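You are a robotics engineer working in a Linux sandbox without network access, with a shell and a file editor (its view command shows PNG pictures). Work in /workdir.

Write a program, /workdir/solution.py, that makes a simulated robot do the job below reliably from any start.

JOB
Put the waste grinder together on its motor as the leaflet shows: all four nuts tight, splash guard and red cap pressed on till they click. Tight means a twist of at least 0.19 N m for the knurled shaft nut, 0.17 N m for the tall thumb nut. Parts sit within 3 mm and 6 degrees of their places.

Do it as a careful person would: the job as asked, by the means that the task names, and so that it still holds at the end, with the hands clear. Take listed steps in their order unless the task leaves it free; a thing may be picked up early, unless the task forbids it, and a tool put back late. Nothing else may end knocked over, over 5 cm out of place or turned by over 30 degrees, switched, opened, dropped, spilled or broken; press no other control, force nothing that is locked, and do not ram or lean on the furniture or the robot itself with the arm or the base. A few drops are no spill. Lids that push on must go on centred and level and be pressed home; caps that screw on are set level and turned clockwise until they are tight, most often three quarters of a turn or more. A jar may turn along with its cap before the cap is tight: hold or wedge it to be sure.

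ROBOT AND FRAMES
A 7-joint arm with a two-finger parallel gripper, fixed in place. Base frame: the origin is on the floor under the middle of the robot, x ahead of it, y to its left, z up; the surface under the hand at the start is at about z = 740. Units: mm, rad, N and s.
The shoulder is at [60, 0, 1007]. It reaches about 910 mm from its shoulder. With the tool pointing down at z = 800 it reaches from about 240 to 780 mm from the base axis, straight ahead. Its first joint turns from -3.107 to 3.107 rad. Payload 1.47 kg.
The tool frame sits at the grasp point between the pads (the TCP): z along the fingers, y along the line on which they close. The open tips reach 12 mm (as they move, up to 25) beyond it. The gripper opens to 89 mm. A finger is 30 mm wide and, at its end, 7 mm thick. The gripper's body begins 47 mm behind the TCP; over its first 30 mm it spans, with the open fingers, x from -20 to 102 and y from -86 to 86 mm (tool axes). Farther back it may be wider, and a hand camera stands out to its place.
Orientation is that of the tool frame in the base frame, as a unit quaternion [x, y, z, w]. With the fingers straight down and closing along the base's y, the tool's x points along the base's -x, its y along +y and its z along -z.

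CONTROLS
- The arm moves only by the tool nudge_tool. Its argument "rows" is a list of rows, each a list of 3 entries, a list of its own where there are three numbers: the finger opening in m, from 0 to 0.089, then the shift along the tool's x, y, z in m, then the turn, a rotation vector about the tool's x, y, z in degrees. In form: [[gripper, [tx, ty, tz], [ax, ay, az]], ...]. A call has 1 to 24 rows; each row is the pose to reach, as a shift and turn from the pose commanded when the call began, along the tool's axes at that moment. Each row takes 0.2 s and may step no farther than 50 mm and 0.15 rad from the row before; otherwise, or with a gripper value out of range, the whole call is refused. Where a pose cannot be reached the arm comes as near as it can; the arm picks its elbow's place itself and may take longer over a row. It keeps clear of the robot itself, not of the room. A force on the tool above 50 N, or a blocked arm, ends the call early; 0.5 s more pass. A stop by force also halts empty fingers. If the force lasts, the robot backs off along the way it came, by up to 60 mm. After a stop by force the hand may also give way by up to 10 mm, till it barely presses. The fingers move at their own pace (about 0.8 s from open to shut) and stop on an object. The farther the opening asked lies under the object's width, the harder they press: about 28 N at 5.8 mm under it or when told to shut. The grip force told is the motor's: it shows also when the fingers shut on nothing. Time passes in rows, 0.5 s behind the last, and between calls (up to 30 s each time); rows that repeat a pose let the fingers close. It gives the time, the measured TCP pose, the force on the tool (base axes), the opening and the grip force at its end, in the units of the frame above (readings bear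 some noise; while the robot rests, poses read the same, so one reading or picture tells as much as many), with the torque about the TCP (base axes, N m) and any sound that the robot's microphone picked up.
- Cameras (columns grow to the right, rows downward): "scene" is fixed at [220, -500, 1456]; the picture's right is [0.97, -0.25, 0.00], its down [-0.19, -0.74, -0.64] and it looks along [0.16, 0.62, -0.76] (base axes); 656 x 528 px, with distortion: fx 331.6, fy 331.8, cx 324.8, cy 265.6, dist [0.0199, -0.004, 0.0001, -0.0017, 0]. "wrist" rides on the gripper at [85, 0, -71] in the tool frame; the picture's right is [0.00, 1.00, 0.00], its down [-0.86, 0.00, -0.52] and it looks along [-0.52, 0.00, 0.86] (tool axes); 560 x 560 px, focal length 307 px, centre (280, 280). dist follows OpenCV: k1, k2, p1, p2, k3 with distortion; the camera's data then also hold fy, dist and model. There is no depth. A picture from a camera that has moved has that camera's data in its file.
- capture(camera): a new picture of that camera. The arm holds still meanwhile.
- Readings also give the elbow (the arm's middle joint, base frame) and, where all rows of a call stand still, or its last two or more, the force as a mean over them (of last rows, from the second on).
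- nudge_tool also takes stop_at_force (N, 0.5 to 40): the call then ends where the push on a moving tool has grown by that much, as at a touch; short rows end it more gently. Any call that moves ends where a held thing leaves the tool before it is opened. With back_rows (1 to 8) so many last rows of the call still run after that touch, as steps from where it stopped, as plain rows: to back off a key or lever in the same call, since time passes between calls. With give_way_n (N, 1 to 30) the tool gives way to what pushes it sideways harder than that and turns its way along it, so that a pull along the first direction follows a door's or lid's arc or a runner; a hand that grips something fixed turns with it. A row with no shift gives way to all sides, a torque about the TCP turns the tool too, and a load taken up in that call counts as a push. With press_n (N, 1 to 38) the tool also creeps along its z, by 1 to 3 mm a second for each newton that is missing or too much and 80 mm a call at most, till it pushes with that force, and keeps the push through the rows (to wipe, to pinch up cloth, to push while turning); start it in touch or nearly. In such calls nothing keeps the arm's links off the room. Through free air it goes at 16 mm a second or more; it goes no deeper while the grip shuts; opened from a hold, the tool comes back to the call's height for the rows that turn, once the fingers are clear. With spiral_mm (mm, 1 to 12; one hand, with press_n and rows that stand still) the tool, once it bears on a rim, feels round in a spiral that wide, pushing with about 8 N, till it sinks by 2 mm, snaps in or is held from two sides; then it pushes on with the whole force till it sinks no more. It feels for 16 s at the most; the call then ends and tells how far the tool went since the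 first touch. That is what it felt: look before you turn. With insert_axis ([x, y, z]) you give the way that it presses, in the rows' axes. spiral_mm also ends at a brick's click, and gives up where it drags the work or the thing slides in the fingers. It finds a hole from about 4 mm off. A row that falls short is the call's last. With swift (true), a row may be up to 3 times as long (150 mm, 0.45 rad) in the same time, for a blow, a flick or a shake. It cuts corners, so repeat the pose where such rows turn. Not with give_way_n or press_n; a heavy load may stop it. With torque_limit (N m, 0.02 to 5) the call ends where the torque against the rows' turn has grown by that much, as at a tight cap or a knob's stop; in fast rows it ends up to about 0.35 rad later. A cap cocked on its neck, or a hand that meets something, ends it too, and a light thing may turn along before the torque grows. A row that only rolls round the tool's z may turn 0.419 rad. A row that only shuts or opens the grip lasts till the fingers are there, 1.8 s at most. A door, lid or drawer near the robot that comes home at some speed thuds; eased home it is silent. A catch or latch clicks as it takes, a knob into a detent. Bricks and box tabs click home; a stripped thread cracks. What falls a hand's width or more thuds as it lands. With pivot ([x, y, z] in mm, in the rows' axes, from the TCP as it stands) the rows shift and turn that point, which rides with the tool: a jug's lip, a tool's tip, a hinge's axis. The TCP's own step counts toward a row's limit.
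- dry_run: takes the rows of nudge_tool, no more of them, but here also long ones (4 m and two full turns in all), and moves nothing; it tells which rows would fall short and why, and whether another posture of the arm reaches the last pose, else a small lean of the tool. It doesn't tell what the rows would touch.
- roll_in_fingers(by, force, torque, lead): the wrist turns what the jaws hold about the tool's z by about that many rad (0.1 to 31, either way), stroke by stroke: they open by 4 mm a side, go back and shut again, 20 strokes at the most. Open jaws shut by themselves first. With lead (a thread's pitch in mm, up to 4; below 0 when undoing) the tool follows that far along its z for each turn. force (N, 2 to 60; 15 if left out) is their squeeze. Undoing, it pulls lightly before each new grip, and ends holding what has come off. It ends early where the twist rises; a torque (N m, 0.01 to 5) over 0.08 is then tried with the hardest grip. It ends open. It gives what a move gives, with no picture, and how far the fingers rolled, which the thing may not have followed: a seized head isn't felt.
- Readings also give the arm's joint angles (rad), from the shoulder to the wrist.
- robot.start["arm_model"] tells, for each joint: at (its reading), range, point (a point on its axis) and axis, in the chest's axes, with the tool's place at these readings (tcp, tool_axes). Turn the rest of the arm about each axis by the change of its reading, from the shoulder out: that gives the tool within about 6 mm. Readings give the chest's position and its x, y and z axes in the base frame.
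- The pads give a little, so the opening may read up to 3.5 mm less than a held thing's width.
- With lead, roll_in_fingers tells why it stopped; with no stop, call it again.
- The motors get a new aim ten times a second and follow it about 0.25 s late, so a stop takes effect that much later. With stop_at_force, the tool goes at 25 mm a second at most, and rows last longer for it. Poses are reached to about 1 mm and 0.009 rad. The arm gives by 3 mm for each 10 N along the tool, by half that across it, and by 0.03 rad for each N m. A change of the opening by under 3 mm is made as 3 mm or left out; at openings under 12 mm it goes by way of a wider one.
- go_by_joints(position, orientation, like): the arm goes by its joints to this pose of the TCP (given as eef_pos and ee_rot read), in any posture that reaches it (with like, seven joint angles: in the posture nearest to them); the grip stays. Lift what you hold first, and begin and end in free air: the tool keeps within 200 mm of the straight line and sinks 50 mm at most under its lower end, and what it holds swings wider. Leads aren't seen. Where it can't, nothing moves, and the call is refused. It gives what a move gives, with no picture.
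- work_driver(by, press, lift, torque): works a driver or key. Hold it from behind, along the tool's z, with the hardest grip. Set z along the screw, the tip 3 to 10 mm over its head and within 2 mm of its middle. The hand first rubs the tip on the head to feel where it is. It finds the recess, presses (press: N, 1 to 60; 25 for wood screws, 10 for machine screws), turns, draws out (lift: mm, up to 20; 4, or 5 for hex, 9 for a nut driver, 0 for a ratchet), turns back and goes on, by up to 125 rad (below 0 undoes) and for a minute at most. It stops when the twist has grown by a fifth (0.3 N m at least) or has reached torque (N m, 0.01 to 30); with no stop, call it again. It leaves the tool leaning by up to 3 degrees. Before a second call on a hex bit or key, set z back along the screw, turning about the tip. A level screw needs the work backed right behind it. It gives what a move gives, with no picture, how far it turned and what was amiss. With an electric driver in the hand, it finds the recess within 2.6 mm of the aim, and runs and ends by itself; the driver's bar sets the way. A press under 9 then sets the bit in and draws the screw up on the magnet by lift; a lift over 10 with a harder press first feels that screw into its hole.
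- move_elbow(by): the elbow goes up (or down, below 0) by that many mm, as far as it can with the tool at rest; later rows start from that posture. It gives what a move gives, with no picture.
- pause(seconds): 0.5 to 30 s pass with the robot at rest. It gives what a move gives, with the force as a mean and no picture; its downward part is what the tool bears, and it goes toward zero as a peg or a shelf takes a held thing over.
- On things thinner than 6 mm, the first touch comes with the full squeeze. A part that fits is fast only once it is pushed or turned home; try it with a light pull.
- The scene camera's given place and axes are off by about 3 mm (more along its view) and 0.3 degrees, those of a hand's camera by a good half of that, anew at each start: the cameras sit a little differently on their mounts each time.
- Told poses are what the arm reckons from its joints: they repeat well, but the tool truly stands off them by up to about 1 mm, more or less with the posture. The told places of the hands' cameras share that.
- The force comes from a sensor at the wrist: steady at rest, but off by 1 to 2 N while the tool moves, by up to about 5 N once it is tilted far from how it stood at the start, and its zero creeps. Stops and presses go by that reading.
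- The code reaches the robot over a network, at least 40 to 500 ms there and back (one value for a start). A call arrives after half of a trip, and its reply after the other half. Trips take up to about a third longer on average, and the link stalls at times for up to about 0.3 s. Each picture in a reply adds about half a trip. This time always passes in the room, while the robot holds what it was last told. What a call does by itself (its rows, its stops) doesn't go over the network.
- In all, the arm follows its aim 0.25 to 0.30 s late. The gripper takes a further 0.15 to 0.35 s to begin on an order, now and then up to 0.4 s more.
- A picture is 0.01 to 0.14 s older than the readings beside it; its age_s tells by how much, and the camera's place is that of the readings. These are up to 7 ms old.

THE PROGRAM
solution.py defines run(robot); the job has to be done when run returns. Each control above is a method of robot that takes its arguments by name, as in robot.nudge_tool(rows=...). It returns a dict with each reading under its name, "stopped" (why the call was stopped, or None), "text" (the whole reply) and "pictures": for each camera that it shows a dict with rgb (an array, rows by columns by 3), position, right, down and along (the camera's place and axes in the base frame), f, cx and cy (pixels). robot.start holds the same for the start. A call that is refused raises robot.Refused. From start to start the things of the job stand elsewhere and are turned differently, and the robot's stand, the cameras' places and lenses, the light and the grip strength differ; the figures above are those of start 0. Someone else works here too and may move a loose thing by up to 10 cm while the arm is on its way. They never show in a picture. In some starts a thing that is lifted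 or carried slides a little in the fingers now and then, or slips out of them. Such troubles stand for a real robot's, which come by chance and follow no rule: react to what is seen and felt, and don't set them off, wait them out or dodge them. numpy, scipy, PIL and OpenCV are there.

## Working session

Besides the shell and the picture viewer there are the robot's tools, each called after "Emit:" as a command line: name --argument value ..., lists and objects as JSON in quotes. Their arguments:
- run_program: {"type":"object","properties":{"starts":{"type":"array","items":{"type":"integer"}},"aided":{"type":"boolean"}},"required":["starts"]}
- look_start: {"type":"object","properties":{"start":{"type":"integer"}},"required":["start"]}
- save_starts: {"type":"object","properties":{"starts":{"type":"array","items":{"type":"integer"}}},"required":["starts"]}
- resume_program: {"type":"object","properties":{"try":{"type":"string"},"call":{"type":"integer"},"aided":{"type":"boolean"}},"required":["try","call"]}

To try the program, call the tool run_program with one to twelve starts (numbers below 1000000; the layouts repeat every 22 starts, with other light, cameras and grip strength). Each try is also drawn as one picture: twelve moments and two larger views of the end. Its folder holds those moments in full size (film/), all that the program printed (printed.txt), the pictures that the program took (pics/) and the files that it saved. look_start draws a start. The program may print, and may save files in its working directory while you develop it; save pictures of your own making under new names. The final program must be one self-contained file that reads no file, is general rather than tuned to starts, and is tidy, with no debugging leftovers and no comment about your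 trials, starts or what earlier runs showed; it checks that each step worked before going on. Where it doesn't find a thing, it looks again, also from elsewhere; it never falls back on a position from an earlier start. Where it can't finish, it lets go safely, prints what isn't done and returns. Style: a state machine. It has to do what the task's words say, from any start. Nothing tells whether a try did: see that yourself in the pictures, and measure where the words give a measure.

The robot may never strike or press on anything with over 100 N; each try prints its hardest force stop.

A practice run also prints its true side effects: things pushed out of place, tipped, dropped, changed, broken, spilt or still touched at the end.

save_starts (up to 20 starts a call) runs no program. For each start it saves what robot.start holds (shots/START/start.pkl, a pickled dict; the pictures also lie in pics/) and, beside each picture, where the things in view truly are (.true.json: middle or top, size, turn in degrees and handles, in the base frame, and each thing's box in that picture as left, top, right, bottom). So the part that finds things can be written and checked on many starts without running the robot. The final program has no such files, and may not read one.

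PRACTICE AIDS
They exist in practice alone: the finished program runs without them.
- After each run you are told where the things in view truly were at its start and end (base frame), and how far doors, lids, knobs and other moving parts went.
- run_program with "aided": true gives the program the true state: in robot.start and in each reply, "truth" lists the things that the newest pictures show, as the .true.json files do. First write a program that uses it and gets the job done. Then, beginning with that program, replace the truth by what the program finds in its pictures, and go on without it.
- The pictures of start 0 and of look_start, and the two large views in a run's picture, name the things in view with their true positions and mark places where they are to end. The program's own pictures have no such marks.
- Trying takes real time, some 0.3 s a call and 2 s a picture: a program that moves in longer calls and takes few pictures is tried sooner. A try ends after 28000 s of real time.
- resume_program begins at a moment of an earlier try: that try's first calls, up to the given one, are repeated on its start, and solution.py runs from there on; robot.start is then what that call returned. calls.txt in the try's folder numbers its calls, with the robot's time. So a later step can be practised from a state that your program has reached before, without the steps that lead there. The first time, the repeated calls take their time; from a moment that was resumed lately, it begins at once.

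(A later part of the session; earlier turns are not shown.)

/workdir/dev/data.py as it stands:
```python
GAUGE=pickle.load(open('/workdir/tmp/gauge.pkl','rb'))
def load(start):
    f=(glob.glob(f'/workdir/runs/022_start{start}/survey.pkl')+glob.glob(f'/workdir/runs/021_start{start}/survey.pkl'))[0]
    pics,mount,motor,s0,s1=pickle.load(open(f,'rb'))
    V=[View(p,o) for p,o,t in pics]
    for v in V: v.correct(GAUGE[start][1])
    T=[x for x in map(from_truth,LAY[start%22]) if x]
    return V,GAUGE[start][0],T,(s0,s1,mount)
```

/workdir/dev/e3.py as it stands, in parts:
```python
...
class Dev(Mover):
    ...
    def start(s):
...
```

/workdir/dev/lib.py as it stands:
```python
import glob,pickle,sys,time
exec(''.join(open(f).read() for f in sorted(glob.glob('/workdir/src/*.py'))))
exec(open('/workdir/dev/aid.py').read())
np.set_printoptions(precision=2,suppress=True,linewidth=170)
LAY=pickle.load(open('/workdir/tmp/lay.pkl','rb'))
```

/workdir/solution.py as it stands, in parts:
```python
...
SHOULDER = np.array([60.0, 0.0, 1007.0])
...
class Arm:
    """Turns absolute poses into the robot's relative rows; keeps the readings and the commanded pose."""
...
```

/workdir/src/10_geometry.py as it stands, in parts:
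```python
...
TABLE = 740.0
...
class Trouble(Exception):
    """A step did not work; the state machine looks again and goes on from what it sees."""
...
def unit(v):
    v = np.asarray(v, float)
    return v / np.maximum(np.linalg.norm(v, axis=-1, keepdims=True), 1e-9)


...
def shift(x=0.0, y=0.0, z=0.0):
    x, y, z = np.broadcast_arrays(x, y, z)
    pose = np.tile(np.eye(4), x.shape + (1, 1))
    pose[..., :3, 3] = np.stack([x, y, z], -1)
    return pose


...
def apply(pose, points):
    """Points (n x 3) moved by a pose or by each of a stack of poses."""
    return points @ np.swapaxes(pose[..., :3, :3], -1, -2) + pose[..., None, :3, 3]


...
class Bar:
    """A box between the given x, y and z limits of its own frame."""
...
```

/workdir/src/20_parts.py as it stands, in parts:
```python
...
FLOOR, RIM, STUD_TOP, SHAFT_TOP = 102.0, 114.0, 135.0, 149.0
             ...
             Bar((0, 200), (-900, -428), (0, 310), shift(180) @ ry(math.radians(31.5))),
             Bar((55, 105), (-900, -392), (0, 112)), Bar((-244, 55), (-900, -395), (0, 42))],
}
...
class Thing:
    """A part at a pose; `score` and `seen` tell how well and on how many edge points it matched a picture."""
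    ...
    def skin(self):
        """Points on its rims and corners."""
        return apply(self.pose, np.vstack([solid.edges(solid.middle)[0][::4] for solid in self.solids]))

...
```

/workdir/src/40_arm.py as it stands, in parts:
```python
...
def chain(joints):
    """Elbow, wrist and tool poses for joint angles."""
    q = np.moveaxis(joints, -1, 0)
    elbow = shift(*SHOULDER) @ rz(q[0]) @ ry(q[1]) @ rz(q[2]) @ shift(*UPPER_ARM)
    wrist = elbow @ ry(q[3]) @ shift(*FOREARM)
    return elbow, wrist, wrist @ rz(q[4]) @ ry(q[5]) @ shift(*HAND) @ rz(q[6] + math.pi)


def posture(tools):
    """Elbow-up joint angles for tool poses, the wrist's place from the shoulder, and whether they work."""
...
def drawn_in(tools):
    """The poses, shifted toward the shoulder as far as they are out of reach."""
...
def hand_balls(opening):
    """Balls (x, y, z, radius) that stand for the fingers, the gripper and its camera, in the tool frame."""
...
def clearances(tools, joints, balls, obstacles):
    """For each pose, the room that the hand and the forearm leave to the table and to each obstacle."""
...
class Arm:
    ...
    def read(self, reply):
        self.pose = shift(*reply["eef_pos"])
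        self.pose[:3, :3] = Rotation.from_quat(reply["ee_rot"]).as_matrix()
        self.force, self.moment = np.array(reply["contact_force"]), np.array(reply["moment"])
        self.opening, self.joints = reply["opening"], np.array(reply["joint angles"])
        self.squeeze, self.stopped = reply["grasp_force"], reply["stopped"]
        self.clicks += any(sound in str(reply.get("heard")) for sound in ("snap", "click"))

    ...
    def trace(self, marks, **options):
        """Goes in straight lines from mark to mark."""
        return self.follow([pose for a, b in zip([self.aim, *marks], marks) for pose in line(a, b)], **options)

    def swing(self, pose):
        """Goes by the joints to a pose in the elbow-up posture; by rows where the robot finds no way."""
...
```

```bash
cd /workdir; ls dev tmp | head -120; cat dev/r3.py; cat tmp/t11.py; ls runs | head -30; cat runs/022_start40/calls.txt | head -30
```

```text
dev:
aid.py
base.py
data.py
e1.py
e2.py
e3.py
lib.py
meas.py
r1.py
r2.py
r3.py
survey.py
vis.py

tmp:
a.png
b.png
f.py
g.py
gauge.pkl
i1
i2
kin.py
lay.pkl
lay.py
leaf.py
m1.py
m2.py
m3.py
m_scene0.png
m_scene1.png
m_wrist0.png
m_wrist1.png
mont.py
mot.pkl
o1
o2
sh.py
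t1.py
t10.py
t11.py
t12.py
t13.py
t14.py
t15.py
t16.py
t17.py
t18.py
t2.py
t3.py
t4.py
t5.py
t6.py
t7.py
t8.py
t9.py
world22.pkl
world23.pkl
world24.pkl
world25.pkl
world26.pkl
world27.pkl
world28.pkl
world29.pkl
world30.pkl
world31.pkl
world32.pkl
world33.pkl
world34.pkl
world35.pkl
world36.pkl
world37.pkl
world38.pkl
world39.pkl
world40.pkl
world41.pkl
world42.pkl
import pickle
def run(robot):
    d=Looker(robot); a=d.arm; pics=[]
    def picture():
        r=robot.capture(camera='wrist'); pics.append((r['pictures']['wrist'],a.opening,r['truth']))
        v=View(r['pictures']['wrist'],a.opening); v.correct(a.mount); return v
    a.picture=picture
    d.draw_in(); m=d.spot_motor(.8); s0=m.score
    d.built=[m]; m=d.measure_motor(m); d.built=[m]; d.bench=m.pose; d.room=[Thing('room',m.pose)]
    for x,y in LOOKOUTS: d.look_down(x,y)
    pickle.dump((pics,a.mount,m.pose,s0,m.score),open('survey.pkl','wb'))
exec(open('/workdir/dev/lib.py').read()); exec(open('/workdir/dev/data.py').read())
COUNT={'lug':2,'thumb nut':3}
def mid(t): return (t.pose@shift(z=26.8))[:3,3] if t.kind=='thumb nut' else t.bounds[0]
ims=[]
for s in map(int,sys.argv[2:]):
    V,M,T,x=load(s); V=V[6:]; t0=time.time()
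    leaf=find_leaflet(V,M); known=[Thing('motor',M),leaf]; o=[]
    def allowed(t):
        c=t.bounds[0]; x,y,_=apply(inv(M),c[None])[0]
        return -262<x<320 and -385<y<330 and all((k.kind!=t.kind or np.hypot(*(c-k.bounds[0])[:2])>14) and (k.distance(c[None])[0]>0 or k.kind=='thumb nut') for k in known)
    for kind in list(LOOKS)[1:]:
        n=COUNT.get(kind,1)
        C=candidates(V,kind,(M@shift(30,-30))[:3,3],440,n+3,known,allowed); A=[];R=[]
        for c in C:
            if allowed(c):
                if len(A)<n: A.append(c); known.append(c)
                else: R.append(c)
        def err(c): return min([np.hypot(*(mid(c)-mid(t))[:2]) for t in T if t.kind==kind] or [0])
        bad=len(A)<n or any(err(c)>2.7 for c in A)
        if bad or kind in('lug','thumb nut') or R and R[0].score>.36: o.append(kind[:3]+('!!' if bad else '')+':'+','.join('%d'%(c.score*100)+('(%d)'%err(c) if bad else '')+('t%d'%math.degrees(tilt_of(c.pose)) if c.lying and abs(tilt_of(c.pose)-1.43)>.02 else '') for c in A)+'/'+','.join('%d'%(c.score*100) for c in R[:1]))
        for c in [c for c in A if err(c)>2.7 or c.score<.5]+[c for c in R[:1] if c.score>.45]:
            v=min(V,key=lambda v:np.linalg.norm(v.project(mid(c))-[280,230])); ims.append(label(drawn(v,[c],size=40,N=200),f'{s} {kind} {c.score:.2f} {c in A}'))
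    print(s,*o,'%.0fs'%(time.time()-t0),flush=True)
    pickle.dump(known,open(f'tmp/world{s}.pkl','wb'))
pickle.dump(ims,open(sys.argv[1],'wb'))
002_start1
004_start0
005_start0
008_start0
009_start8
010_start0
010_start1
010_start10
010_start2
010_start3
010_start4
010_start5
010_start6
010_start7
010_start8
010_start9
011_start0
012_start0
013_start0
014_start0
015_start0
016_start0
017_start0
018_start0
019_start0
020_start0
021_start22
021_start23
021_start24
021_start25
1 1.1 s nudge_tool
2 4.9 s go_by_joints
3 6.7 s go_by_joints
4 7.1 s capture
5 10.4 s go_by_joints
6 10.8 s capture
7 15.5 s go_by_joints
8 15.8 s capture
9 21.4 s go_by_joints
10 21.7 s capture
11 25.2 s go_by_joints
12 25.5 s capture
13 29.1 s go_by_joints
14 29.4 s capture
15 33.4 s go_by_joints
16 33.7 s capture
17 36.6 s go_by_joints
18 36.9 s capture
19 39.5 s go_by_joints
20 39.8 s capture
21 42.3 s go_by_joints
22 42.6 s capture
23 44.5 s go_by_joints
24 44.8 s capture
25 47.8 s go_by_joints
26 48.1 s capture
27 50.7 s go_by_joints
28 51.0 s capture
29 52.8 s go_by_joints
30 55.3 s go_by_joints
```

View /workdir/start0/pics/000_scene.png

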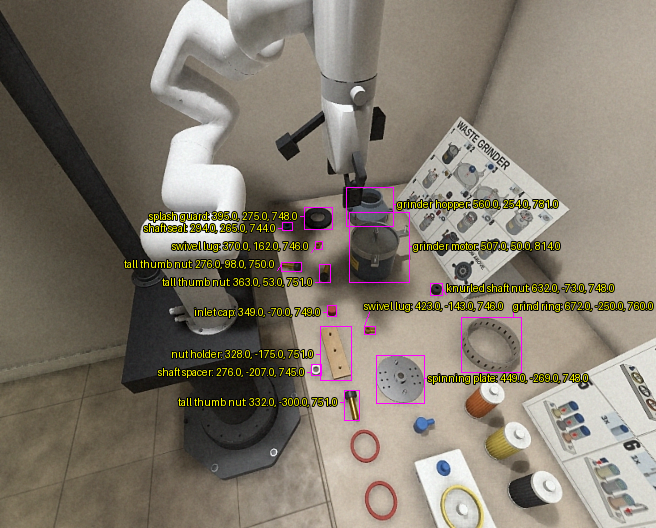

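```bash
cd /workdir; cat runs/0{11,12,13,14,15,16,17,18,19,20}_start0/log.txt 2>/dev/null | grep '>' | sed 's/^ *> [0-9]* //' | sed 's/[0-9.]\+/N/g' | sort | uniq -c | sort -rn | cut -c1-330 | head -30; for r in 13 14 15 16 17 18 19 20; do echo == $r; grep -h -i 'tight\|step\|press' runs/0${r}_start0/log.txt | cut -c1-170 | head -24; done
```

```text
     13 stopped in row N: the torque grew by the amount asked; the commanded pose is now the measured one
     11 stopped in row N: the force on the tool changed by as much as was asked; the commanded pose now lies on the row's line, as far along as the tool got
      6 fingers rolled: N | strokes: N
      2 heard: snap
      1 the tool went since the first touch: [-N, -N, -N] | stopped in row N: it sank and bears again, or is held from two sides; the commanded pose is now the measured one
      1 stopped in row N: the held thing left the tool; the commanded pose is now the measured one
      1 fingers rolled: N | strokes: N | stopped: the twist at the wrist rose to the torque asked for
== 13
== 14
== 15
== 16
== 17
== 18
== 19
    105 tight 6.04 turns F [ 2.5 -2.4  0.2] M [0.09 0.02 0.24] open 24.5 grip 27.9 err [ 0.18  0.9  -0.15 -0.23 -0.19 -0.41]
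    149 pressed F [-5.2 -2.8 21.5] M [-0.03  0.18  0.01] open 22.1 grip 28.1 err [  1.03   0.44 -11.45  -0.     0.63   0.02]
== 20
    5 press 8 -0.5 F [-2.8 -0.6  7.8] M [-0.02  0.16 -0.03] open 70.8 grip 1.8 err [-0.  0.  0. -0. -0.  0.]
    6 press 12 -0.8 F [-4.9 -0.8 12.5] M [-0.04  0.24 -0.02] open 71.5 grip 4.2 err [ 0. -0.  0. -0. -0.  0.]
    7 press 16 -0.6 F [-4.9 -1.1 15.8] M [-0.08  0.32 -0.02] open 70.8 grip 5.5 err [ 0.  0. -0. -0. -0.  0.]
    8 press 20 -1.2 F [-8.9 -0.9 19.6] M [-0.05  0.34 -0.02] open 71.5 grip 8.2 err [0. 0. 0. 0. 0. 0.]
    9 press 25 -2.0 F [-12.5  -1.1  26.3] M [-0.07  0.51 -0.02] open 71.5 grip 10.2 err [ 0.  0.  0. -0.  0. -0.]
```

```bash
cd /workdir; for r in 13 14 15 16 17; do echo == $r; ls runs/0${r}_start0; tail -n 22 runs/0${r}_start0/printed.txt | cut -c1-190; done 2>/dev/null | head -120
```

```text
== 13
calls.txt
film
film.png
log.txt
pics
printed.txt
solution.py
== 14
calls.txt
film
film.png
log.txt
pics
printed.txt
solution.py
== 15
calls.txt
film
film.png
log.txt
pics
printed.txt
solution.py
== 16
calls.txt
film
film.png
log.txt
pics
printed.txt
solution.py
== 17
calls.txt
film
film.png
log.txt
pics
printed.txt
solution.py
Traceback (most recent call last):
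  File "solution.py", line 868, in run
    d.put('ring',B@shift(z=102)@ANY,50)
    ~~~~~^^^^^^^^^^^^^^^^^^^^^^^^^^^^^^
  File "solution.py", line 861, in put
    tool,goal,z=s.step(kind,goals,straight)
                ~~~~~~^^^^^^^^^^^^^^^^^^^^^
  File "solution.py", line 857, in step
    m=s.pick(t,lambda t:plan_move(t,goals,0,s.obstacles,straight,sweep))
  File "solution.py", line 821, in pick
    log(t.kind,'plan',m.cost,'lean',np.degrees(np.arcsin(m.tool[2,0])),'j',posture(m.tool)[0])
                      ^^^^^^
AttributeError: 'NoneType' object has no attribute 'cost'
```

```bash
cd /workdir; cut -c1-175 runs/018_start0/log.txt | head -50;  cut -c1-175 runs/019_start0/log.txt | head -70
```

```text
motor [493.13  49.65 740.    -0.    -0.    -0.35] ['ring', 'hopper', 'thumb nut', 'thumb nut', 'thumb nut', 'guard', 'cap'] ['plate', 'lug', 'lug', 'shaft nut']
ring plan 7.068906883190242 lean 0.0 j [-0.31  0.84 -0.    1.32 -0.    0.98 -0.04]
    14 pre F [ 0.9  0.  -0.2] M [-0.01  0.12  0.  ] open 21.6 grip 0.0 err [-0.21 -0.    0.16 -0.13 -0.1  -0.07]
MOVED
ring plan 7.440248416292036 lean 0.0 j [-0.39  1.05 -0.    0.94 -0.    1.15  1.18]
    20 pre F [ 0.8 -0.3 -0.1] M [ 0.03  0.11 -0.01] open 21.6 grip 0.1 err [-0.2   0.1  -0.74  0.    0.16 -0.  ]
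   fit [-1.21  0.   -0.02  0.   -0.   -0.01] 0.4728102029069712
    25 down F [ 0.9 -0.2  0.1] M [0.03 0.14 0.  ] open 21.6 grip 0.1 err [-0.46  0.03  0.34 -0.08  0.08 -0.  ]
    26 shut F [ 0.7 -0.5  0. ] M [ 0.01  0.13 -0.06] open 4.8 grip 26.7 err [-0.26  0.03  0.14 -0.08  0.08  0.16]
   fit shut [-0.43 -0.46  0.01 -0.   -0.   -0.  ] 0.4727524777230275
   held [  0.32 -55.17  50.53]
    28 lifted F [ 0.6 -0.3 -2.4] M [ 0.04  0.22 -0.04] open 4.8 grip 26.6 err [-0.24  0.49  0.04 -0.32  0.16 -0.  ]
    30 hover F [ 0.9  0.  -2.7] M [-0.08 -0.01 -0.02] open 4.8 grip 26.5 err [ 0.23  0.22  0.21  0.01  0.27 -0.02]
   in hand [ 0.3   1.46  0.02  1.93 -0.86 -0.  ] 0.6113933215089019 target [-0.06  0.13 -0.3  -0.   -0.    0.11] 0.5793631596174657 336
    32 aligned F [ 0.6 -0.1 -2.9] M [-0.06 -0.04  0.  ] open 4.8 grip 27.1 err [-0.31 -0.05 -0.22 -0.09  0.22 -0.02]
      > 33 stopped in row 2: the force on the tool changed by as much as was asked; the commanded pose now lies on the row's line, as far along as the tool got
    33 lowered F [ 0.6 -0.2 -1.8] M [0.01 0.07 0.  ] open 4.8 grip 27.1 err [ 0.  0.  0. -0.  0.  0.]
   seat [-0.11  0.02  1.13 -0.18  0.19  0.08]
    34 opened F [ 0.8 -0.2  0. ] M [ 0.02  0.12 -0.02] open 14.9 grip 0.3 err [ 0.  -0.  -0.1 -0.   0.   0. ]
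   after [  -1.09    0.41  101.16   -0.19    0.4  -104.92] 0.663100575450287
hopper plan 2.307015760698013 lean 0.0 j [ 0.48  0.45  0.    1.87 -0.    0.82  0.21]
    39 pre F [ 0.7 -0.1  0.1] M [ 0.01  0.1  -0.01] open 88.8 grip 0.1 err [ 0.06  0.13  0.22  0.13 -0.1  -0.06]
   fit [ 0.75 -1.1  -0.08 -0.    0.    0.01] 0.6125759556165961
    44 down F [ 0.6 -0.2 -0.1] M [ 0.02  0.08 -0.01] open 88.8 grip 0.0 err [-0.02 -0.37  0.05  0.13 -0.1  -0.06]
    45 shut F [ 0.4 -0.3  0.4] M [-0.09  0.08 -0.03] open 79.9 grip 27.9 err [-0.05 -0.27 -0.05  0.11  0.02 -0.06]
   fit shut [-0.09  0.24 -0.04 -0.    0.    0.03] 0.5752890352639444
   held [-0.02  0.19 84.72]
    47 lifted F [ 0.9 -0.2 -2.1] M [ 0.02  0.13 -0.02] open 79.9 grip 27.8 err [-0.59  0.21  0.5   0.13 -0.1  -0.06]
    49 hover F [ 0.5 -0.3 -1.8] M [ 0.04  0.06 -0.01] open 79.9 grip 28.3 err [-0.23  0.53 -0.18  0.02 -0.23 -0.15]
   in hand [-0.22  0.39 -0.27 -0.12  0.15 -0.2 ] 0.6564580515440163 target [-0.28  0.62  0.04  0.   -0.   -0.15] 0.5623039162176604 121
    51 aligned F [ 0.6 -0.2 -1.8] M [ 0.03  0.07 -0.01] open 79.9 grip 27.7 err [-0.1   0.69 -0.01  0.02 -0.23 -0.15]
      > 52 stopped in row 2: the force on the tool changed by as much as was asked; the commanded pose now lies on the row's line, as far along as the tool got
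    52 lowered F [ 0.7 -0.1 -1.6] M [ 0.02  0.09 -0.02] open 79.9 grip 28.0 err [ 0. -0.  0.  0. -0. -0.]
   seat [-0.1   0.36  0.31 -0.03  0.23  0.15]
    53 opened F [ 0.4 -0.1  0.2] M [ 0.01  0.06 -0.01] open 88.8 grip 0.1 err [ 0.19  0.04 -0.3   0.   -0.   -0.  ]
   after [ -0.27   0.73 114.15  -0.23   0.38  -0.08] 0.6555307580419819
END1 55
motor [493.09  50.89 740.    -0.    -0.    -0.04] ['thumb nut', 'thumb nut', 'thumb nut', 'guard', 'cap'] ['plate', 'lug', 'ring', 'hopper', 'shaft nut', 'lug']
thumb nut plan 7.881552939174221 lean 23.0 j [ 0.17 -0.05  0.    2.75  0.36  0.79 -2.74]
    17 pre F [ 0.7 -0.3 -0.2] M [ 0.03  0.08 -0.01] open 40.8 grip 0.1 err [ 0.07  0.21  0.29  0.02 -0.06 -0.01]
   fit [ 0.06  0.9  -0.09  1.9  -0.1  -0.27] 0.6059034671132436
    22 down F [ 0.6 -0.4 -0.2] M [ 0.05  0.09 -0.03] open 40.8 grip 0.0 err [ 0.11 -0.33  0.11  0.16  0.01 -0.05]
    23 shut F [ 0.4 -0.3 -0.1] M [ 0.02  0.07 -0.02] open 24.7 grip 27.9 err [ 0.1  -0.41 -0.    0.16  0.01 -0.05]
   fit shut [-0.1  -0.14 -0.71  0.08 -0.   -0.01] 0.7650127442756607
   held [37.87  0.43 44.4 ]
    25 lifted F [ 0.5 -0.2 -0.7] M [ 0.03  0.06 -0.02] open 24.7 grip 27.9 err [-0.07  0.19 -0.14  0.16  0.01 -0.05]
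place lean -59.09710298510855
    27 hover F [ 0.4 -0.3 -0.7] M [ 0.01 -0.01 -0.06] open 24.7 grip 28.1 err [-0.05 -0.32 -0.5  -0.02  0.15  0.08]
   in hand [-0.7  -0.7  -1.08 -0.43 -1.13  0.03] 0.6313124078951007 target [-0.59  1.72 -1.61  0.    0.   -0.53] 0.566479316281795 218
    29 aligned F [ 0.5 -0.5 -0.7] M [ 0.03  0.01 -0.07] open 24.7 grip 28.1 err [ 0.15 -0.52 -0.48 -0.02  0.15  0.08]
    30 lowered F [ 0.1 -0.3  3.1] M [ 0.04  0.07 -0.07] open 24.7 grip 28.2 err [-1.52 -0.74 -1.2  -0.03 -0.    0.12]
   seat [-0.25 -0.62 -1.08  0.12 -0.   -0.03]
    31 opened F [ 0.4 -0.5 -0.1] M [ 0.02  0.   -0.08] open 34.8 grip 0.2 err [ 0.55 -0.61 -0.18 -0.03 -0.    0.12]
   after [-164.51 -225.25    7.98    0.55   -0.66  149.96] 0.6823577148786341
END2 33
thumb nut plan 3.087936455585284 lean 0.0 j [-0.58 -0.22 -0.    2.77 -0.    0.59 -0.05]
    37 pre F [ 0.4 -0.1 -0.2] M [ 0.01  0.07 -0.01] open 40.8 grip 0.0 err [ 0.52 -0.02  0.44  0.16 -0.28  0.02]
   fit [-0.07  0.62 -0.   -0.    0.   -0.  ] 0.4675374863860803
    40 down F [ 0.5 -0.2 -0.1] M [ 0.02  0.06 -0.01] open 40.8 grip 0.0 err [-0.21 -0.04 -0.36  0.19 -0.17  0.13]
    41 shut F [ 0.3 -0.2  0.1] M [ 0.02  0.05 -0.01] open 25.2 grip 27.7 err [-0.26 -0.13 -0.26  0.19 -0.17  0.13]
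   fit shut [ 0.18 -0.2   0.   -0.   -0.    0.  ] 0.4644531923361826
   held [ 0.72  0.44 68.5 ]
    43 lifted F [ 0.5 -0.2 -0.5] M [ 0.01  0.07 -0.02] open 25.2 grip 27.9 err [-0.26 -0.13 -0.08  0.19 -0.17  0.02]
    45 hover F [ 0.5 -0.2 -0.3] M [ 0.03  0.08 -0.01] open 25.2 grip 27.9 err [-0.18 -0.45  0.3   0.04 -0.06  0.18]
   in hand [-0.05 -0.8   0.18 -1.04 -0.53 -0.01] 0.5064984374380648 target [ 0.14 -0.96  0.12  0.    0.   -0.52] 0.6371754598277715 170
    47 aligned F [ 0.6 -0.2 -0.4] M [ 0.02  0.08 -0.01] open 25.2 grip 27.6 err [ 0.14 -0.69  0.02  0.04 -0.06  0.18]
      > 48 stopped in row 1: the force on the tool changed by as much as was asked; the commanded pose now lies on the row's line, as far along as the tool got
    48 lowered F [ 0.8 -0.5  0.3] M [ 0.02  0.03 -0.02] open 24.7 grip 27.9 err [-0.  0.  0. -0. -0.  0.]
   seat [-0.07 -1.53  8.18  0.   -0.07 -0.18]
END3 48
    49 turn dz -0.20 done 0.0 F [-1.7 -3.6  1. ] M [0.01 0.02 0.01] open 24.7 grip 27.5 err [ 1.12  1.28 -0.61 -0.03  0.34  0.  ]
    61 turn dz -2.00 done 1.2 F [-1.6 -4.2  2.9] M [-0.17  0.22  0.02] open 24.7 grip 28.1 err [ 1.72  1.32 -0.6  -0.35  0.16  0.  ]
    73 turn dz -4.10 done 2.6 F [-0.2 -4.2  2. ] M [-0.12  0.22  0.  ] open 24.7 grip 27.7 err [ 1.72  1.32 -0.29 -0.2   0.33 -0.32]
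    85 turn dz -6.00 done 4.1 F [ 0.  -4.1  0.3] M [-0.11  0.19 -0.01] open 24.7 grip 28.2 err [ 1.72  1.32 -0.18 -0.11  0.25 -0.08]
    97 turn dz -7.80 done 5.5 F [ 0.6 -4.   0.2] M [-0.11  0.15  0.01] open 24.7 grip 28.2 err [ 1.53  1.31 -0.17 -0.11  0.25 -0.24]
      > 101 stopped in row 4: the torque grew by the amount asked; the commanded pose is now the measured one
    101 turn dz -7.80 done 6.0 F [-0.3 -1.4  0.4] M [ 0.02  0.05 -0.13] open 24.5 grip 27.7 err [ 0.  0.  0.  0.  0. -0.]
    105 tight 6.04 turns F [ 2.5 -2.4  0.2] M [0.09 0.02 0.24] open 24.5 grip 27.9 err [ 0.18  0.9  -0.15 -0.23 -0.19 -0.41]
    106 opened F [ 0.6 -0.6  0.3] M [ 0.07  0.08 -0.02] open 34.3 grip 0.1 err [-0.63  0.05 -0.15 -0.14 -0.05  0.18]
   after [ 80.86  -3.01 113.49  -1.95  -2.03  56.56] 0.6813965850108183
END4 108
guard plan 3.201084672298837 lean 0.0 j [ 0.62  0.24  0.    2.4  -0.    0.5   0.09]
    114 pre F [ 0.5 -0.5  0.2] M [ 0.05  0.08 -0.02] open 42.5 grip 0.1 err [ 0.32 -0.06  0.   -0.06  0.22  0.09]
   fit [-0.49 -0.75 -0.01  0.   -0.    0.  ] 0.33465927312543775
    119 down F [ 0.4 -0.4  0.3] M [ 0.05  0.06 -0.02] open 42.5 grip 0.0 err [-0.22  0.34  0.3  -0.03  0.11  0.09]
    120 shut F [ 0.5 -0.6  0.2] M [ 0.02  0.03 -0.01] open 28.1 grip 28.1 err [-0.21  0.11  0.1  -0.03  0.11  0.09]
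   fit shut [ 0.04 -0.52 -0.    0.    0.    0.  ] 0.3251112286048049
   held [  0.62 -30.58  28.  ]
    122 lifted F [ 0.5 -0.3 -0.5] M [ 0.02  0.07 -0.02] open 28.1 grip 27.7 err [-0.77 -0.1  -0.01 -0.03  0.11  0.09]
    124 hover F [ 0.5 -0.5 -0.6] M [ 0.04  0.07 -0.03] open 28.1 grip 28.2 err [ 0.2   0.55 -0.09  0.04  0.12 -0.06]
   in hand [ 1.02  0.91 -2.01  0.76 -0.04 -0.05] 0.6562861878372007 target [ 0.22  0.53  0.19 -0.   -0.    0.26] 0.529590716016658 98
    126 aligned F [ 0.4 -0.4 -0.4] M [ 0.04  0.07 -0.02] open 28.1 grip 27.7 err [ 0.21 -0.05 -0.18  0.04  0.12 -0.06]
      > 127 stopped in row 1: the force on the tool changed by as much as was asked; the commanded pose now lies on the row's line, as far along as the tool got
    127 lowered F [-0.3 -0.7  1.1] M [ 0.04  0.06 -0.01] open 28.1 grip 28.2 err [ 0.  0.  0.  0.  0. -0.]
   seat [-0.15 -0.02  3.4   0.   -0.04  0.06]
END5 127
    128 opened F [ 0.3 -0.5  0.3] M [ 0.05  0.04 -0.02] open 39.1 grip 0.1 err [-0.   0.   0.1  0.   0.  -0. ]
   after [  0.1   -0.27 184.8    0.23   0.56  75.06] 0.7425120067943739
END6 130 [array([  0.91,   0.11, 188.  ,   0.  ,  -0.  ,  74.04])]
cap plan 4.0391847566650085 lean 0.0 j [-0.24 -0.12 -0.    2.86 -0.    0.39  1.07]
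    135 pre F [ 0.3 -0.5 -0.1] M [ 0.07  0.03 -0.01] open 39.1 grip 0.1 err [ 0.02  0.32  0.39 -0.32 -0.04  0.05]
   fit [-0.51 -1.62 -0.    0.    0.    0.  ] 0.6259919639690119
    140 down F [ 0.6 -0.4  0.1] M [ 0.04  0.08 -0.02] open 39.1 grip 0.0 err [-0.17 -0.37 -0.31 -0.25  0.05  0.05]
    141 shut F [ 0.5 -0.4  0.3] M [ 0.05  0.08 -0.02] open 22.1 grip 28.0 err [-0.17 -0.37 -0.31 -0.25  0.05  0.05]
   fit shut [ 0.46 -1.1  -0.   -0.    0.    0.  ] 0.5747754636215638
   held [ 0.93 -0.66 31.1 ]
    143 lifted F [ 0.5 -0.5 -0.2] M [ 0.06  0.07 -0.02] open 22.1 grip 28.3 err [-0.49  0.06 -0.1  -0.16 -0.02  0.05]
```

```bash
cd /workdir; grep -l "'motor'" tmp/t*.py; for f in tmp/t10.py tmp/t12.py tmp/t13.py tmp/t14.py; do echo "## $f"; cut -c1-260 $f | head -14; done; grep -n "torque\|moment" runs/016_start0/log.txt | head; tail -n 30 runs/016_start0/log.txt | cut -c1-170
```

```text
tmp/t11.py
tmp/t14.py
tmp/t15.py
tmp/t16.py
tmp/t17.py
tmp/t2.py
tmp/t5.py
tmp/t6.py
tmp/t7.py
tmp/t8.py
tmp/t9.py
## tmp/t10.py
exec(open('/workdir/dev/lib.py').read())
from collections import Counter
for L in range(22):
    c=Counter(t['name'] for t in LAY[L])
    for k,n in c.items():
        if k in NAMES and n!={'swivel lug':2,'tall thumb nut':3}.get(k,1): print(L,k,[t['centre'] for t in LAY[L] if t['name']==k])
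    print(L,[k for k in NAMES if k not in c],end=' ')
print([t for t in LAY[4] if 'thumb' in t['name']])
## tmp/t12.py
exec(open('/workdir/dev/lib.py').read()); exec(open('/workdir/dev/data.py').read())
ims=[]
for s in range(22,43):
    V,M,T,x=load(s)
    for t in LAY[s%22]:
        if 'thumb' in t['name'] and (abs(t['tilt']-82)>1 or t['centre'][2]>751 or s in(25,32) ) or ('tilt' in t and 'thumb' not in t['name'] and t['name'] in NAMES):
            c=np.array(t['centre']); print(s,t['name'],t['tilt'],c[2],apply(inv(M),c[None])[0].round())
            if s in (25,32) and apply(inv(M),c[None])[0][1]>-250: continue
            W=sorted([v for v in V[6:] if v.sample(v.free,v.project(c[None]))[0]],key=lambda v:np.linalg.norm(v.eye-c))[:3]
            for v in W+W[:3-len(W)]:
                u=v.project(c).astype(int); im=cv2.getRectSubPix(v.rgb,(90,90),tuple(map(float,u)))[...,::-1]
                ims.append(label(cv2.resize(im,(240,240),interpolation=cv2.INTER_CUBIC),'%d %d'%(s,t['tilt'])))
sheet(ims,'tmp/a.png',6)
## tmp/t13.py
exec(open('/workdir/dev/lib.py').read()); exec(open('/workdir/dev/data.py').read())
V,M,T,x=load(25); V=V[6:]
c=(M@shift(-234,-351,10))[:3,3]; ims=[]
W=[v for v in V if v.sample(v.free,v.project(c[None]))[0]]
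for p in islice(seeds(V,'thumb nut',c,30),4):
    t=Thing('thumb nut',p); f=fit_lying(t,V); print(p[:3,3],painted(t,V),f.score,tilt_of(f.pose))
    ims+=[drawn(v,[t,f],size=45,N=240) for v in W[:2]]
sheet(ims,'tmp/a.png',4); print(len(W))
## tmp/t14.py
exec(open('/workdir/dev/lib.py').read()); exec(open('/workdir/dev/data.py').read())
V,M,T,x=load(25); v=V[-1]
X,Y=np.meshgrid(np.arange(-245,280,15.),np.arange(-380,325,15.)); P=np.c_[X.ravel(),Y.ravel(),np.full(X.size,10)]
P=P[(np.hypot(P[:,0],P[:,1])>85)&((P[:,0]<185)|(P[:,1]<-200))]
C=[(x,y) for x in(-220,-160,-80,0,80,150) for y in(-360,-300,-220,-140,-60,20,100,160,220)]
cov=[];ok=[]
for L in range(22):
    B=[from_truth(t) for t in LAY[L] if t['name']=='grinder motor'][0].pose; W=apply(B,P); row=[];o=[]
    for x,y in C:
        point=(B@shift(x,y))[:3,3]
        eye=shift(*SHOULDER[:2],TABLE+390)@rz(outward(point))@shift(max(np.hypot(*(point-SHOULDER)[:2]),380))
        tool=eye@facing(0,.54); tool=drawn_in(shift(*(eye-tool@CAMERA)[:3,3])@tool)
        j,_,g=posture(tool); r=clearances(tool,j,hand_balls(89),[Thing('room',B)]).min()
        v.told=tool@CAMERA; v.correct(np.eye(4))
2:      > 1 stopped in row 3: the torque grew by the amount asked; the commanded pose is now the measured one
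5:      > 5 stopped in row 2: the torque grew by the amount asked; the commanded pose is now the measured one
8:      > 9 stopped in row 2: the torque grew by the amount asked; the commanded pose is now the measured one
11:      > 13 stopped in row 2: the torque grew by the amount asked; the commanded pose is now the measured one
14:      > 17 stopped in row 2: the torque grew by the amount asked; the commanded pose is now the measured one
17:      > 21 stopped in row 2: the torque grew by the amount asked; the commanded pose is now the measured one
22:      > 29 stopped in row 3: the torque grew by the amount asked; the commanded pose is now the measured one
25:      > 33 stopped in row 5: the torque grew by the amount asked; the commanded pose is now the measured one
28:      > 37 stopped in row 3: the torque grew by the amount asked; the commanded pose is now the measured one
31:      > 41 stopped in row 4: the torque grew by the amount asked; the commanded pose is now the measured one
     [([493.0, 50.0, 870.0], 91.0), ([493.0, 50.0, 886.0], 39.0), ([507.0, 50.0, 814.0], -90.0)]
      > 17 stopped in row 2: the torque grew by the amount asked; the commanded pose is now the measured one
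0.25 0.1 turned 0.02 [ 0.06  0.06 -0.15] [0.6 0.  0.1]
     [([493.0, 50.0, 870.0], 91.0), ([493.0, 50.0, 886.0], 38.0), ([507.0, 50.0, 814.0], -90.0)]
      > 21 stopped in row 2: the torque grew by the amount asked; the commanded pose is now the measured one
0.25 0.1 turned 0.05 [ 0.1   0.06 -0.32] [0.7 0.  0.2]
     [([493.0, 50.0, 870.0], 91.0), ([493.0, 50.0, 886.0], 36.0), ([507.0, 50.0, 814.0], -90.0)]
0.3 0.1 turned 1.39 [-0.06  0.03  0.28] [-2.  -2.3  0.5]
     [([493.0, 50.0, 870.0], 90.0), ([493.0, 50.0, 886.0], 33.0), ([507.0, 50.0, 814.0], -90.0)]
      > 29 stopped in row 3: the torque grew by the amount asked; the commanded pose is now the measured one
0.3 0.1 turned 0.16 [ 0.    0.08 -0.27] [ 0.8  0.5 -0.2]
     [([493.0, 50.0, 870.0], 89.0), ([493.0, 50.0, 886.0], 32.0), ([507.0, 50.0, 814.0], -90.0)]
      > 33 stopped in row 5: the torque grew by the amount asked; the commanded pose is now the measured one
0.3 0.04 turned 0.14 [-0.13  0.14 -0.07] [0.  0.2 0.4]
     [([493.0, 50.0, 870.0], 89.0), ([493.0, 50.0, 886.0], 32.0), ([507.0, 50.0, 814.0], -90.0)]
      > 37 stopped in row 3: the torque grew by the amount asked; the commanded pose is now the measured one
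0.3 0.2 turned 0.19 [ 0.04  0.13 -0.09] [ 1.3  0.4 -0.1]
     [([493.0, 50.0, 870.0], 89.0), ([493.0, 50.0, 886.0], 32.0), ([507.0, 50.0, 814.0], -90.0)]
      > 41 stopped in row 4: the torque grew by the amount asked; the commanded pose is now the measured one
0.35 0.1 turned 0.19 [ 0.    0.09 -0.11] [1.  0.4 0. ]
     [([493.0, 50.0, 870.0], 89.0), ([493.0, 50.0, 886.0], 32.0), ([507.0, 50.0, 814.0], -90.0)]
      > 45 stopped in row 3: the torque grew by the amount asked; the commanded pose is now the measured one
0.4 0.1 turned 0.19 [-0.01  0.05 -0.09] [0.7 0.1 0.2]
     [([493.0, 50.0, 870.0], 89.0), ([493.0, 50.0, 886.0], 32.0), ([507.0, 50.0, 814.0], -90.0)]
0.5 0.1 turned 1.39 [-0.05  0.11  0.3 ] [-0.4 -0.5 -0.1]
     [([493.0, 50.0, 870.0], 87.0), ([493.0, 50.0, 886.0], 29.0), ([507.0, 50.0, 814.0], -90.0)]
0.6 0.1 turned 1.39 [-0.03  0.16  0.36] [-3.  -1.8  1.6]
     [([493.0, 50.0, 870.0], 86.0), ([493.0, 50.0, 886.0], 27.0), ([507.0, 50.0, 814.0], -90.0)]
0.8 0.1 turned 1.39 [0.01 0.31 0.34] [-0.3 -1.1  0.3]
     [([493.0, 50.0, 870.0], 84.0), ([493.0, 50.0, 886.0], 26.0), ([507.0, 50.0, 814.0], -90.0)]
```

```bash
cd /workdir; cut -c1-300 tmp/t16.py; cut -c1-300 tmp/t17.py; cat runs/022_start40/printed.txt | cut -c1-200 | head; python3 -c "
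import pickle
r=pickle.load(open('shots/0/start.pkl','rb')); print(r.keys()); print(r['text'][:1500])"
```

```text
exec(open('/workdir/dev/lib.py').read())
for s,k in((23,'spacer'),(23,'thumb nut'),(32,'thumb nut'),(37,'thumb nut'),(40,'thumb nut'),(41,'thumb nut')):
    W=pickle.load(open(f'tmp/world{s}.pkl','rb')); B=W[0].pose
    T=[x for x in map(from_truth,LAY[s%22]) if x and x.kind not in('thumb nut','motor','holder') and (k=='spacer' or x.kind in('guard','cap'))]+[w for w in W if w.kind in('thumb nut','holder') and w.score>.4]
    obs=T+[W[0],W[1],Thing('easel',W[1].pose),Thing('room',B)]+[Thing('hopper',B@shift(z=114))]*(k!='spacer'); names=['table','column']+[o.kind for o in obs]
    for t in [x for x in T if x.kind==k]:
        h,hd,a=ways_to_hold(t,48)[0]; G=grips(t,h,hd,a,STEEP_LEANS); e=effort(G,h.width+h.gap,obs,15)
        if np.isfinite(e).sum()>2: continue
        print(s%22,k,apply(inv(B),t.pose[None,:3,3]).round(),'r',np.hypot(*(t.pose[:3,3]-SHOULDER)[:2]).round(),'az %d'%math.degrees(outward(t.pose[:3,3])-heading_of(B)),'yaw %d'%math.degrees(t.heading-heading_of(B)),np.isfinite(e).sum())
        j,w,g=posture(G); G=G[g]; s15=posture(shift(z=15)@G)[2]
        ways=drawn_in(shift(z=RISES)@G[:,None]); wj,_,re=posture(ways); R=clearances(ways,wj,hand_balls(h.width+h.gap),obs)
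        r=R.min(1)
        for n in np.argsort(-r[:,1:].min(1))[:3]:
            o=np.argsort(r[n])[:3]
            print('   head %d lean %d'%(math.degrees(heading_of(inv(B)@G[n]@ry(0))),math.degrees(math.asin(G[n,2,0]))),re[n].all(),s15[n],[(names[q],round(r[n,q],1),int(RISES[R[n,:,q].argmin()])) for q in o])
exec(open('/workdir/dev/lib.py').read())
s,k=23,'spacer'
W=pickle.load(open(f'tmp/world{s}.pkl','rb')); B=W[0].pose
T=[x for x in map(from_truth,LAY[s%22]) if x and x.kind not in('thumb nut','motor','holder')]+[w for w in W if w.kind in('thumb nut','holder') and w.score>.4]
obs=T+[W[0],W[1],Thing('easel',W[1].pose),Thing('room',B)]
t=[x for x in T if x.kind==k][0]; h=HOLDS[k]; names=['table','column']+[o.kind for o in obs]
for gap in(16,10):
  G=grips(t,h,circle(180),[0],np.radians(np.arange(30,66,2)))
  j,w,g=posture(G); G=G[g]; j=j[g]; w=w[g]
  balls=hand_balls(h.width+gap); ways=drawn_in(shift(z=RISES)@G[:,None]); wj,_,re=posture(ways); R=clearances(ways,wj,balls,obs); r=R.min(1)
  for n in np.argsort(-r[:,2:].min(1))[:6]:
    o=np.argsort(r[n])[:3]; q=[q for q in o if q>1][0]; ob=obs[q-2]; m=R[n,:,q].argmin()
    P=apply(ways[n,m],balls[:,:3]); b=(ob.distance(P)-balls[:,3]).argmin()
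    print('   head %d lean %d'%(math.degrees(heading_of(inv(B)@G[n]@ry(0))),math.degrees(math.asin(G[n,2,0]))),'str %d q5 %.1f'%(np.linalg.norm(w[n]),j[n,4]),posture(shift(z=15)@G[n])[2],[(names[q],round(r[n,q],1)) for q in o],balls[b],apply(inv(B),P[[b]])[0].round(),R[n,:8,q].round())
dict_keys(['stopped', 'text', 't', 'eef_pos', 'ee_rot', 'contact_force', 'moment', 'opening', 'grasp_force', 'joint angles', 'elbow', 'chest position', 'chest axes', 'pictures', 'arm_model'])
t: 0.0
eef_pos: [372.8, -39.2, 1104.5]
ee_rot: [0.0, 1.0, 0.0, 0.001]
contact_force: [0.0, 0.0, 0.0]
moment: [0.0, 0.0, 0.0]
opening: 88.8
grasp_force: 0.1
joint angles: [-1.833, -1.239, 0.726, 2.046, 0.799, 2.07, 2.049]
elbow: [162.1, 245.9, 1139.1]
chest position: [0.1, 0.1, 1007.1]
chest axes: [[1.0, 0.0004, 0.0], [-0.0004, 1.0, 0.0], [0.0, 0.0, 1.0]]
```

```bash
cd /workdir; python3 - <<'E'
p='src/20_parts.py'; s=open(p).read()
s=s.replace("""             Bar((55, 105), (-900, -392), (0, 112)), Bar((-244, 55), (-900, -395), (0, 42))],""","""             Bar((57, 105), (-900, -392), (0, 112)), Bar((-244, -12), (-900, -395), (0, 34)),
             Bar((-244, 57), (-900, -460), (0, 45))],""")
open(p,'w').write(s)
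E
cat > src/60_hand.py <<'E'


# ---------------------------------------------------------------- moving about

def drawn_back(tool):
    """The pose, nearer to the shoulder and higher."""
    out = (tool[:3, 3] - SHOULDER) * [1, 1, 0]
    step = unit(out) * (400 - np.linalg.norm(out)) + [0, 0, max(1070 - tool[2, 3], 0)]
    return shift(*step) @ tool


class Mover:
    """Moves the hand, and what it holds, clear of the things that are known."""

    def __init__(self, robot):
        self.arm = Arm(robot)
        self.loose, self.built, self.room = [], [], []
        self.held = None

    @property
    def obstacles(self):
        return self.loose + self.built + self.room

    def carried(self):
        """The held part, in the base frame."""
        return Thing(self.held.kind, self.arm.pose @ self.held.pose)

    def balls(self):
        load = self.held.skin if self.held else np.zeros((0, 3))
        return np.vstack([hand_balls(self.arm.opening), np.c_[load, np.zeros(len(load))]])

    def headroom(self, tool):
        """How far the tool must rise to pass over everything."""
        balls = self.balls()
        sky = max([TABLE + SHAFT_TOP] + [thing.skin[:, 2].max() for thing in self.built]) + 30
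        return max(sky - (apply(tool, balls[:, :3])[:, 2] - balls[:, 3]).min(), 0)

    def climb(self, tool, start, end, **options):
        """Goes up or down over a tool pose, from one height over it to another."""
        heights = np.linspace(start, end, 2 + int(abs(end - start) / 25))
        return self.arm.trace(drawn_in(shift(z=heights[1:]) @ tool), **options)

    def lift(self):
        for _ in range(3):
            height = self.headroom(self.arm.aim)
            if height < 3 or not self.climb(self.arm.aim, 0, height):
                return
            if self.held:
                break
        raise Trouble(f"stopped while lifting: {self.arm.stopped}")

    def room_on(self, route):
        """How much room a way by the joints leaves, up to what is enough."""
        marks = [self.arm.joints, *posture(np.array(route))[0]]
        joints = np.vstack([np.linspace(a, b, 25) for a, b in zip(marks, marks[1:])])
        rooms = clearances(chain(joints)[2], joints, self.balls(), self.obstacles).min(1)
        return min(rooms.min(), 12, rooms[0] - 1, rooms[-1] - 1)

    def travel(self, pose):
        """Lifts the hand and takes it to a pose in free air."""
        self.lift()
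        first, last = drawn_back(self.arm.aim), drawn_back(pose)
        for mark in max([pose], [first, pose], [last, pose], [first, last, pose], key=self.room_on):
            joints = np.array([posture(self.arm.aim)[0], posture(mark)[0]])
            legs = 1 + int(abs(joints[1, 0] - joints[0, 0]) / 0.9)
            for leg in [*chain(np.linspace(*joints, legs + 1)[1:-1])[2], mark]:
                if self.arm.swing(leg):
                    raise Trouble(f"stopped on the way: {self.arm.stopped}")

    def arrive(self, tool, height):
        """Takes the hand over a tool pose, no lower than `height`; returns how high over it the hand is."""
        height = max(height, self.headroom(tool))
        self.travel(drawn_in(shift(z=height) @ tool))
        return height
E
OMP_NUM_THREADS=1 python3 tmp/t15.py 23
```

```text
1 spa:T48/6,M8/6 rin:M23/10 thu:H23/8,M16/4 thu:H-16/8 thu:H-16/15 14s
```

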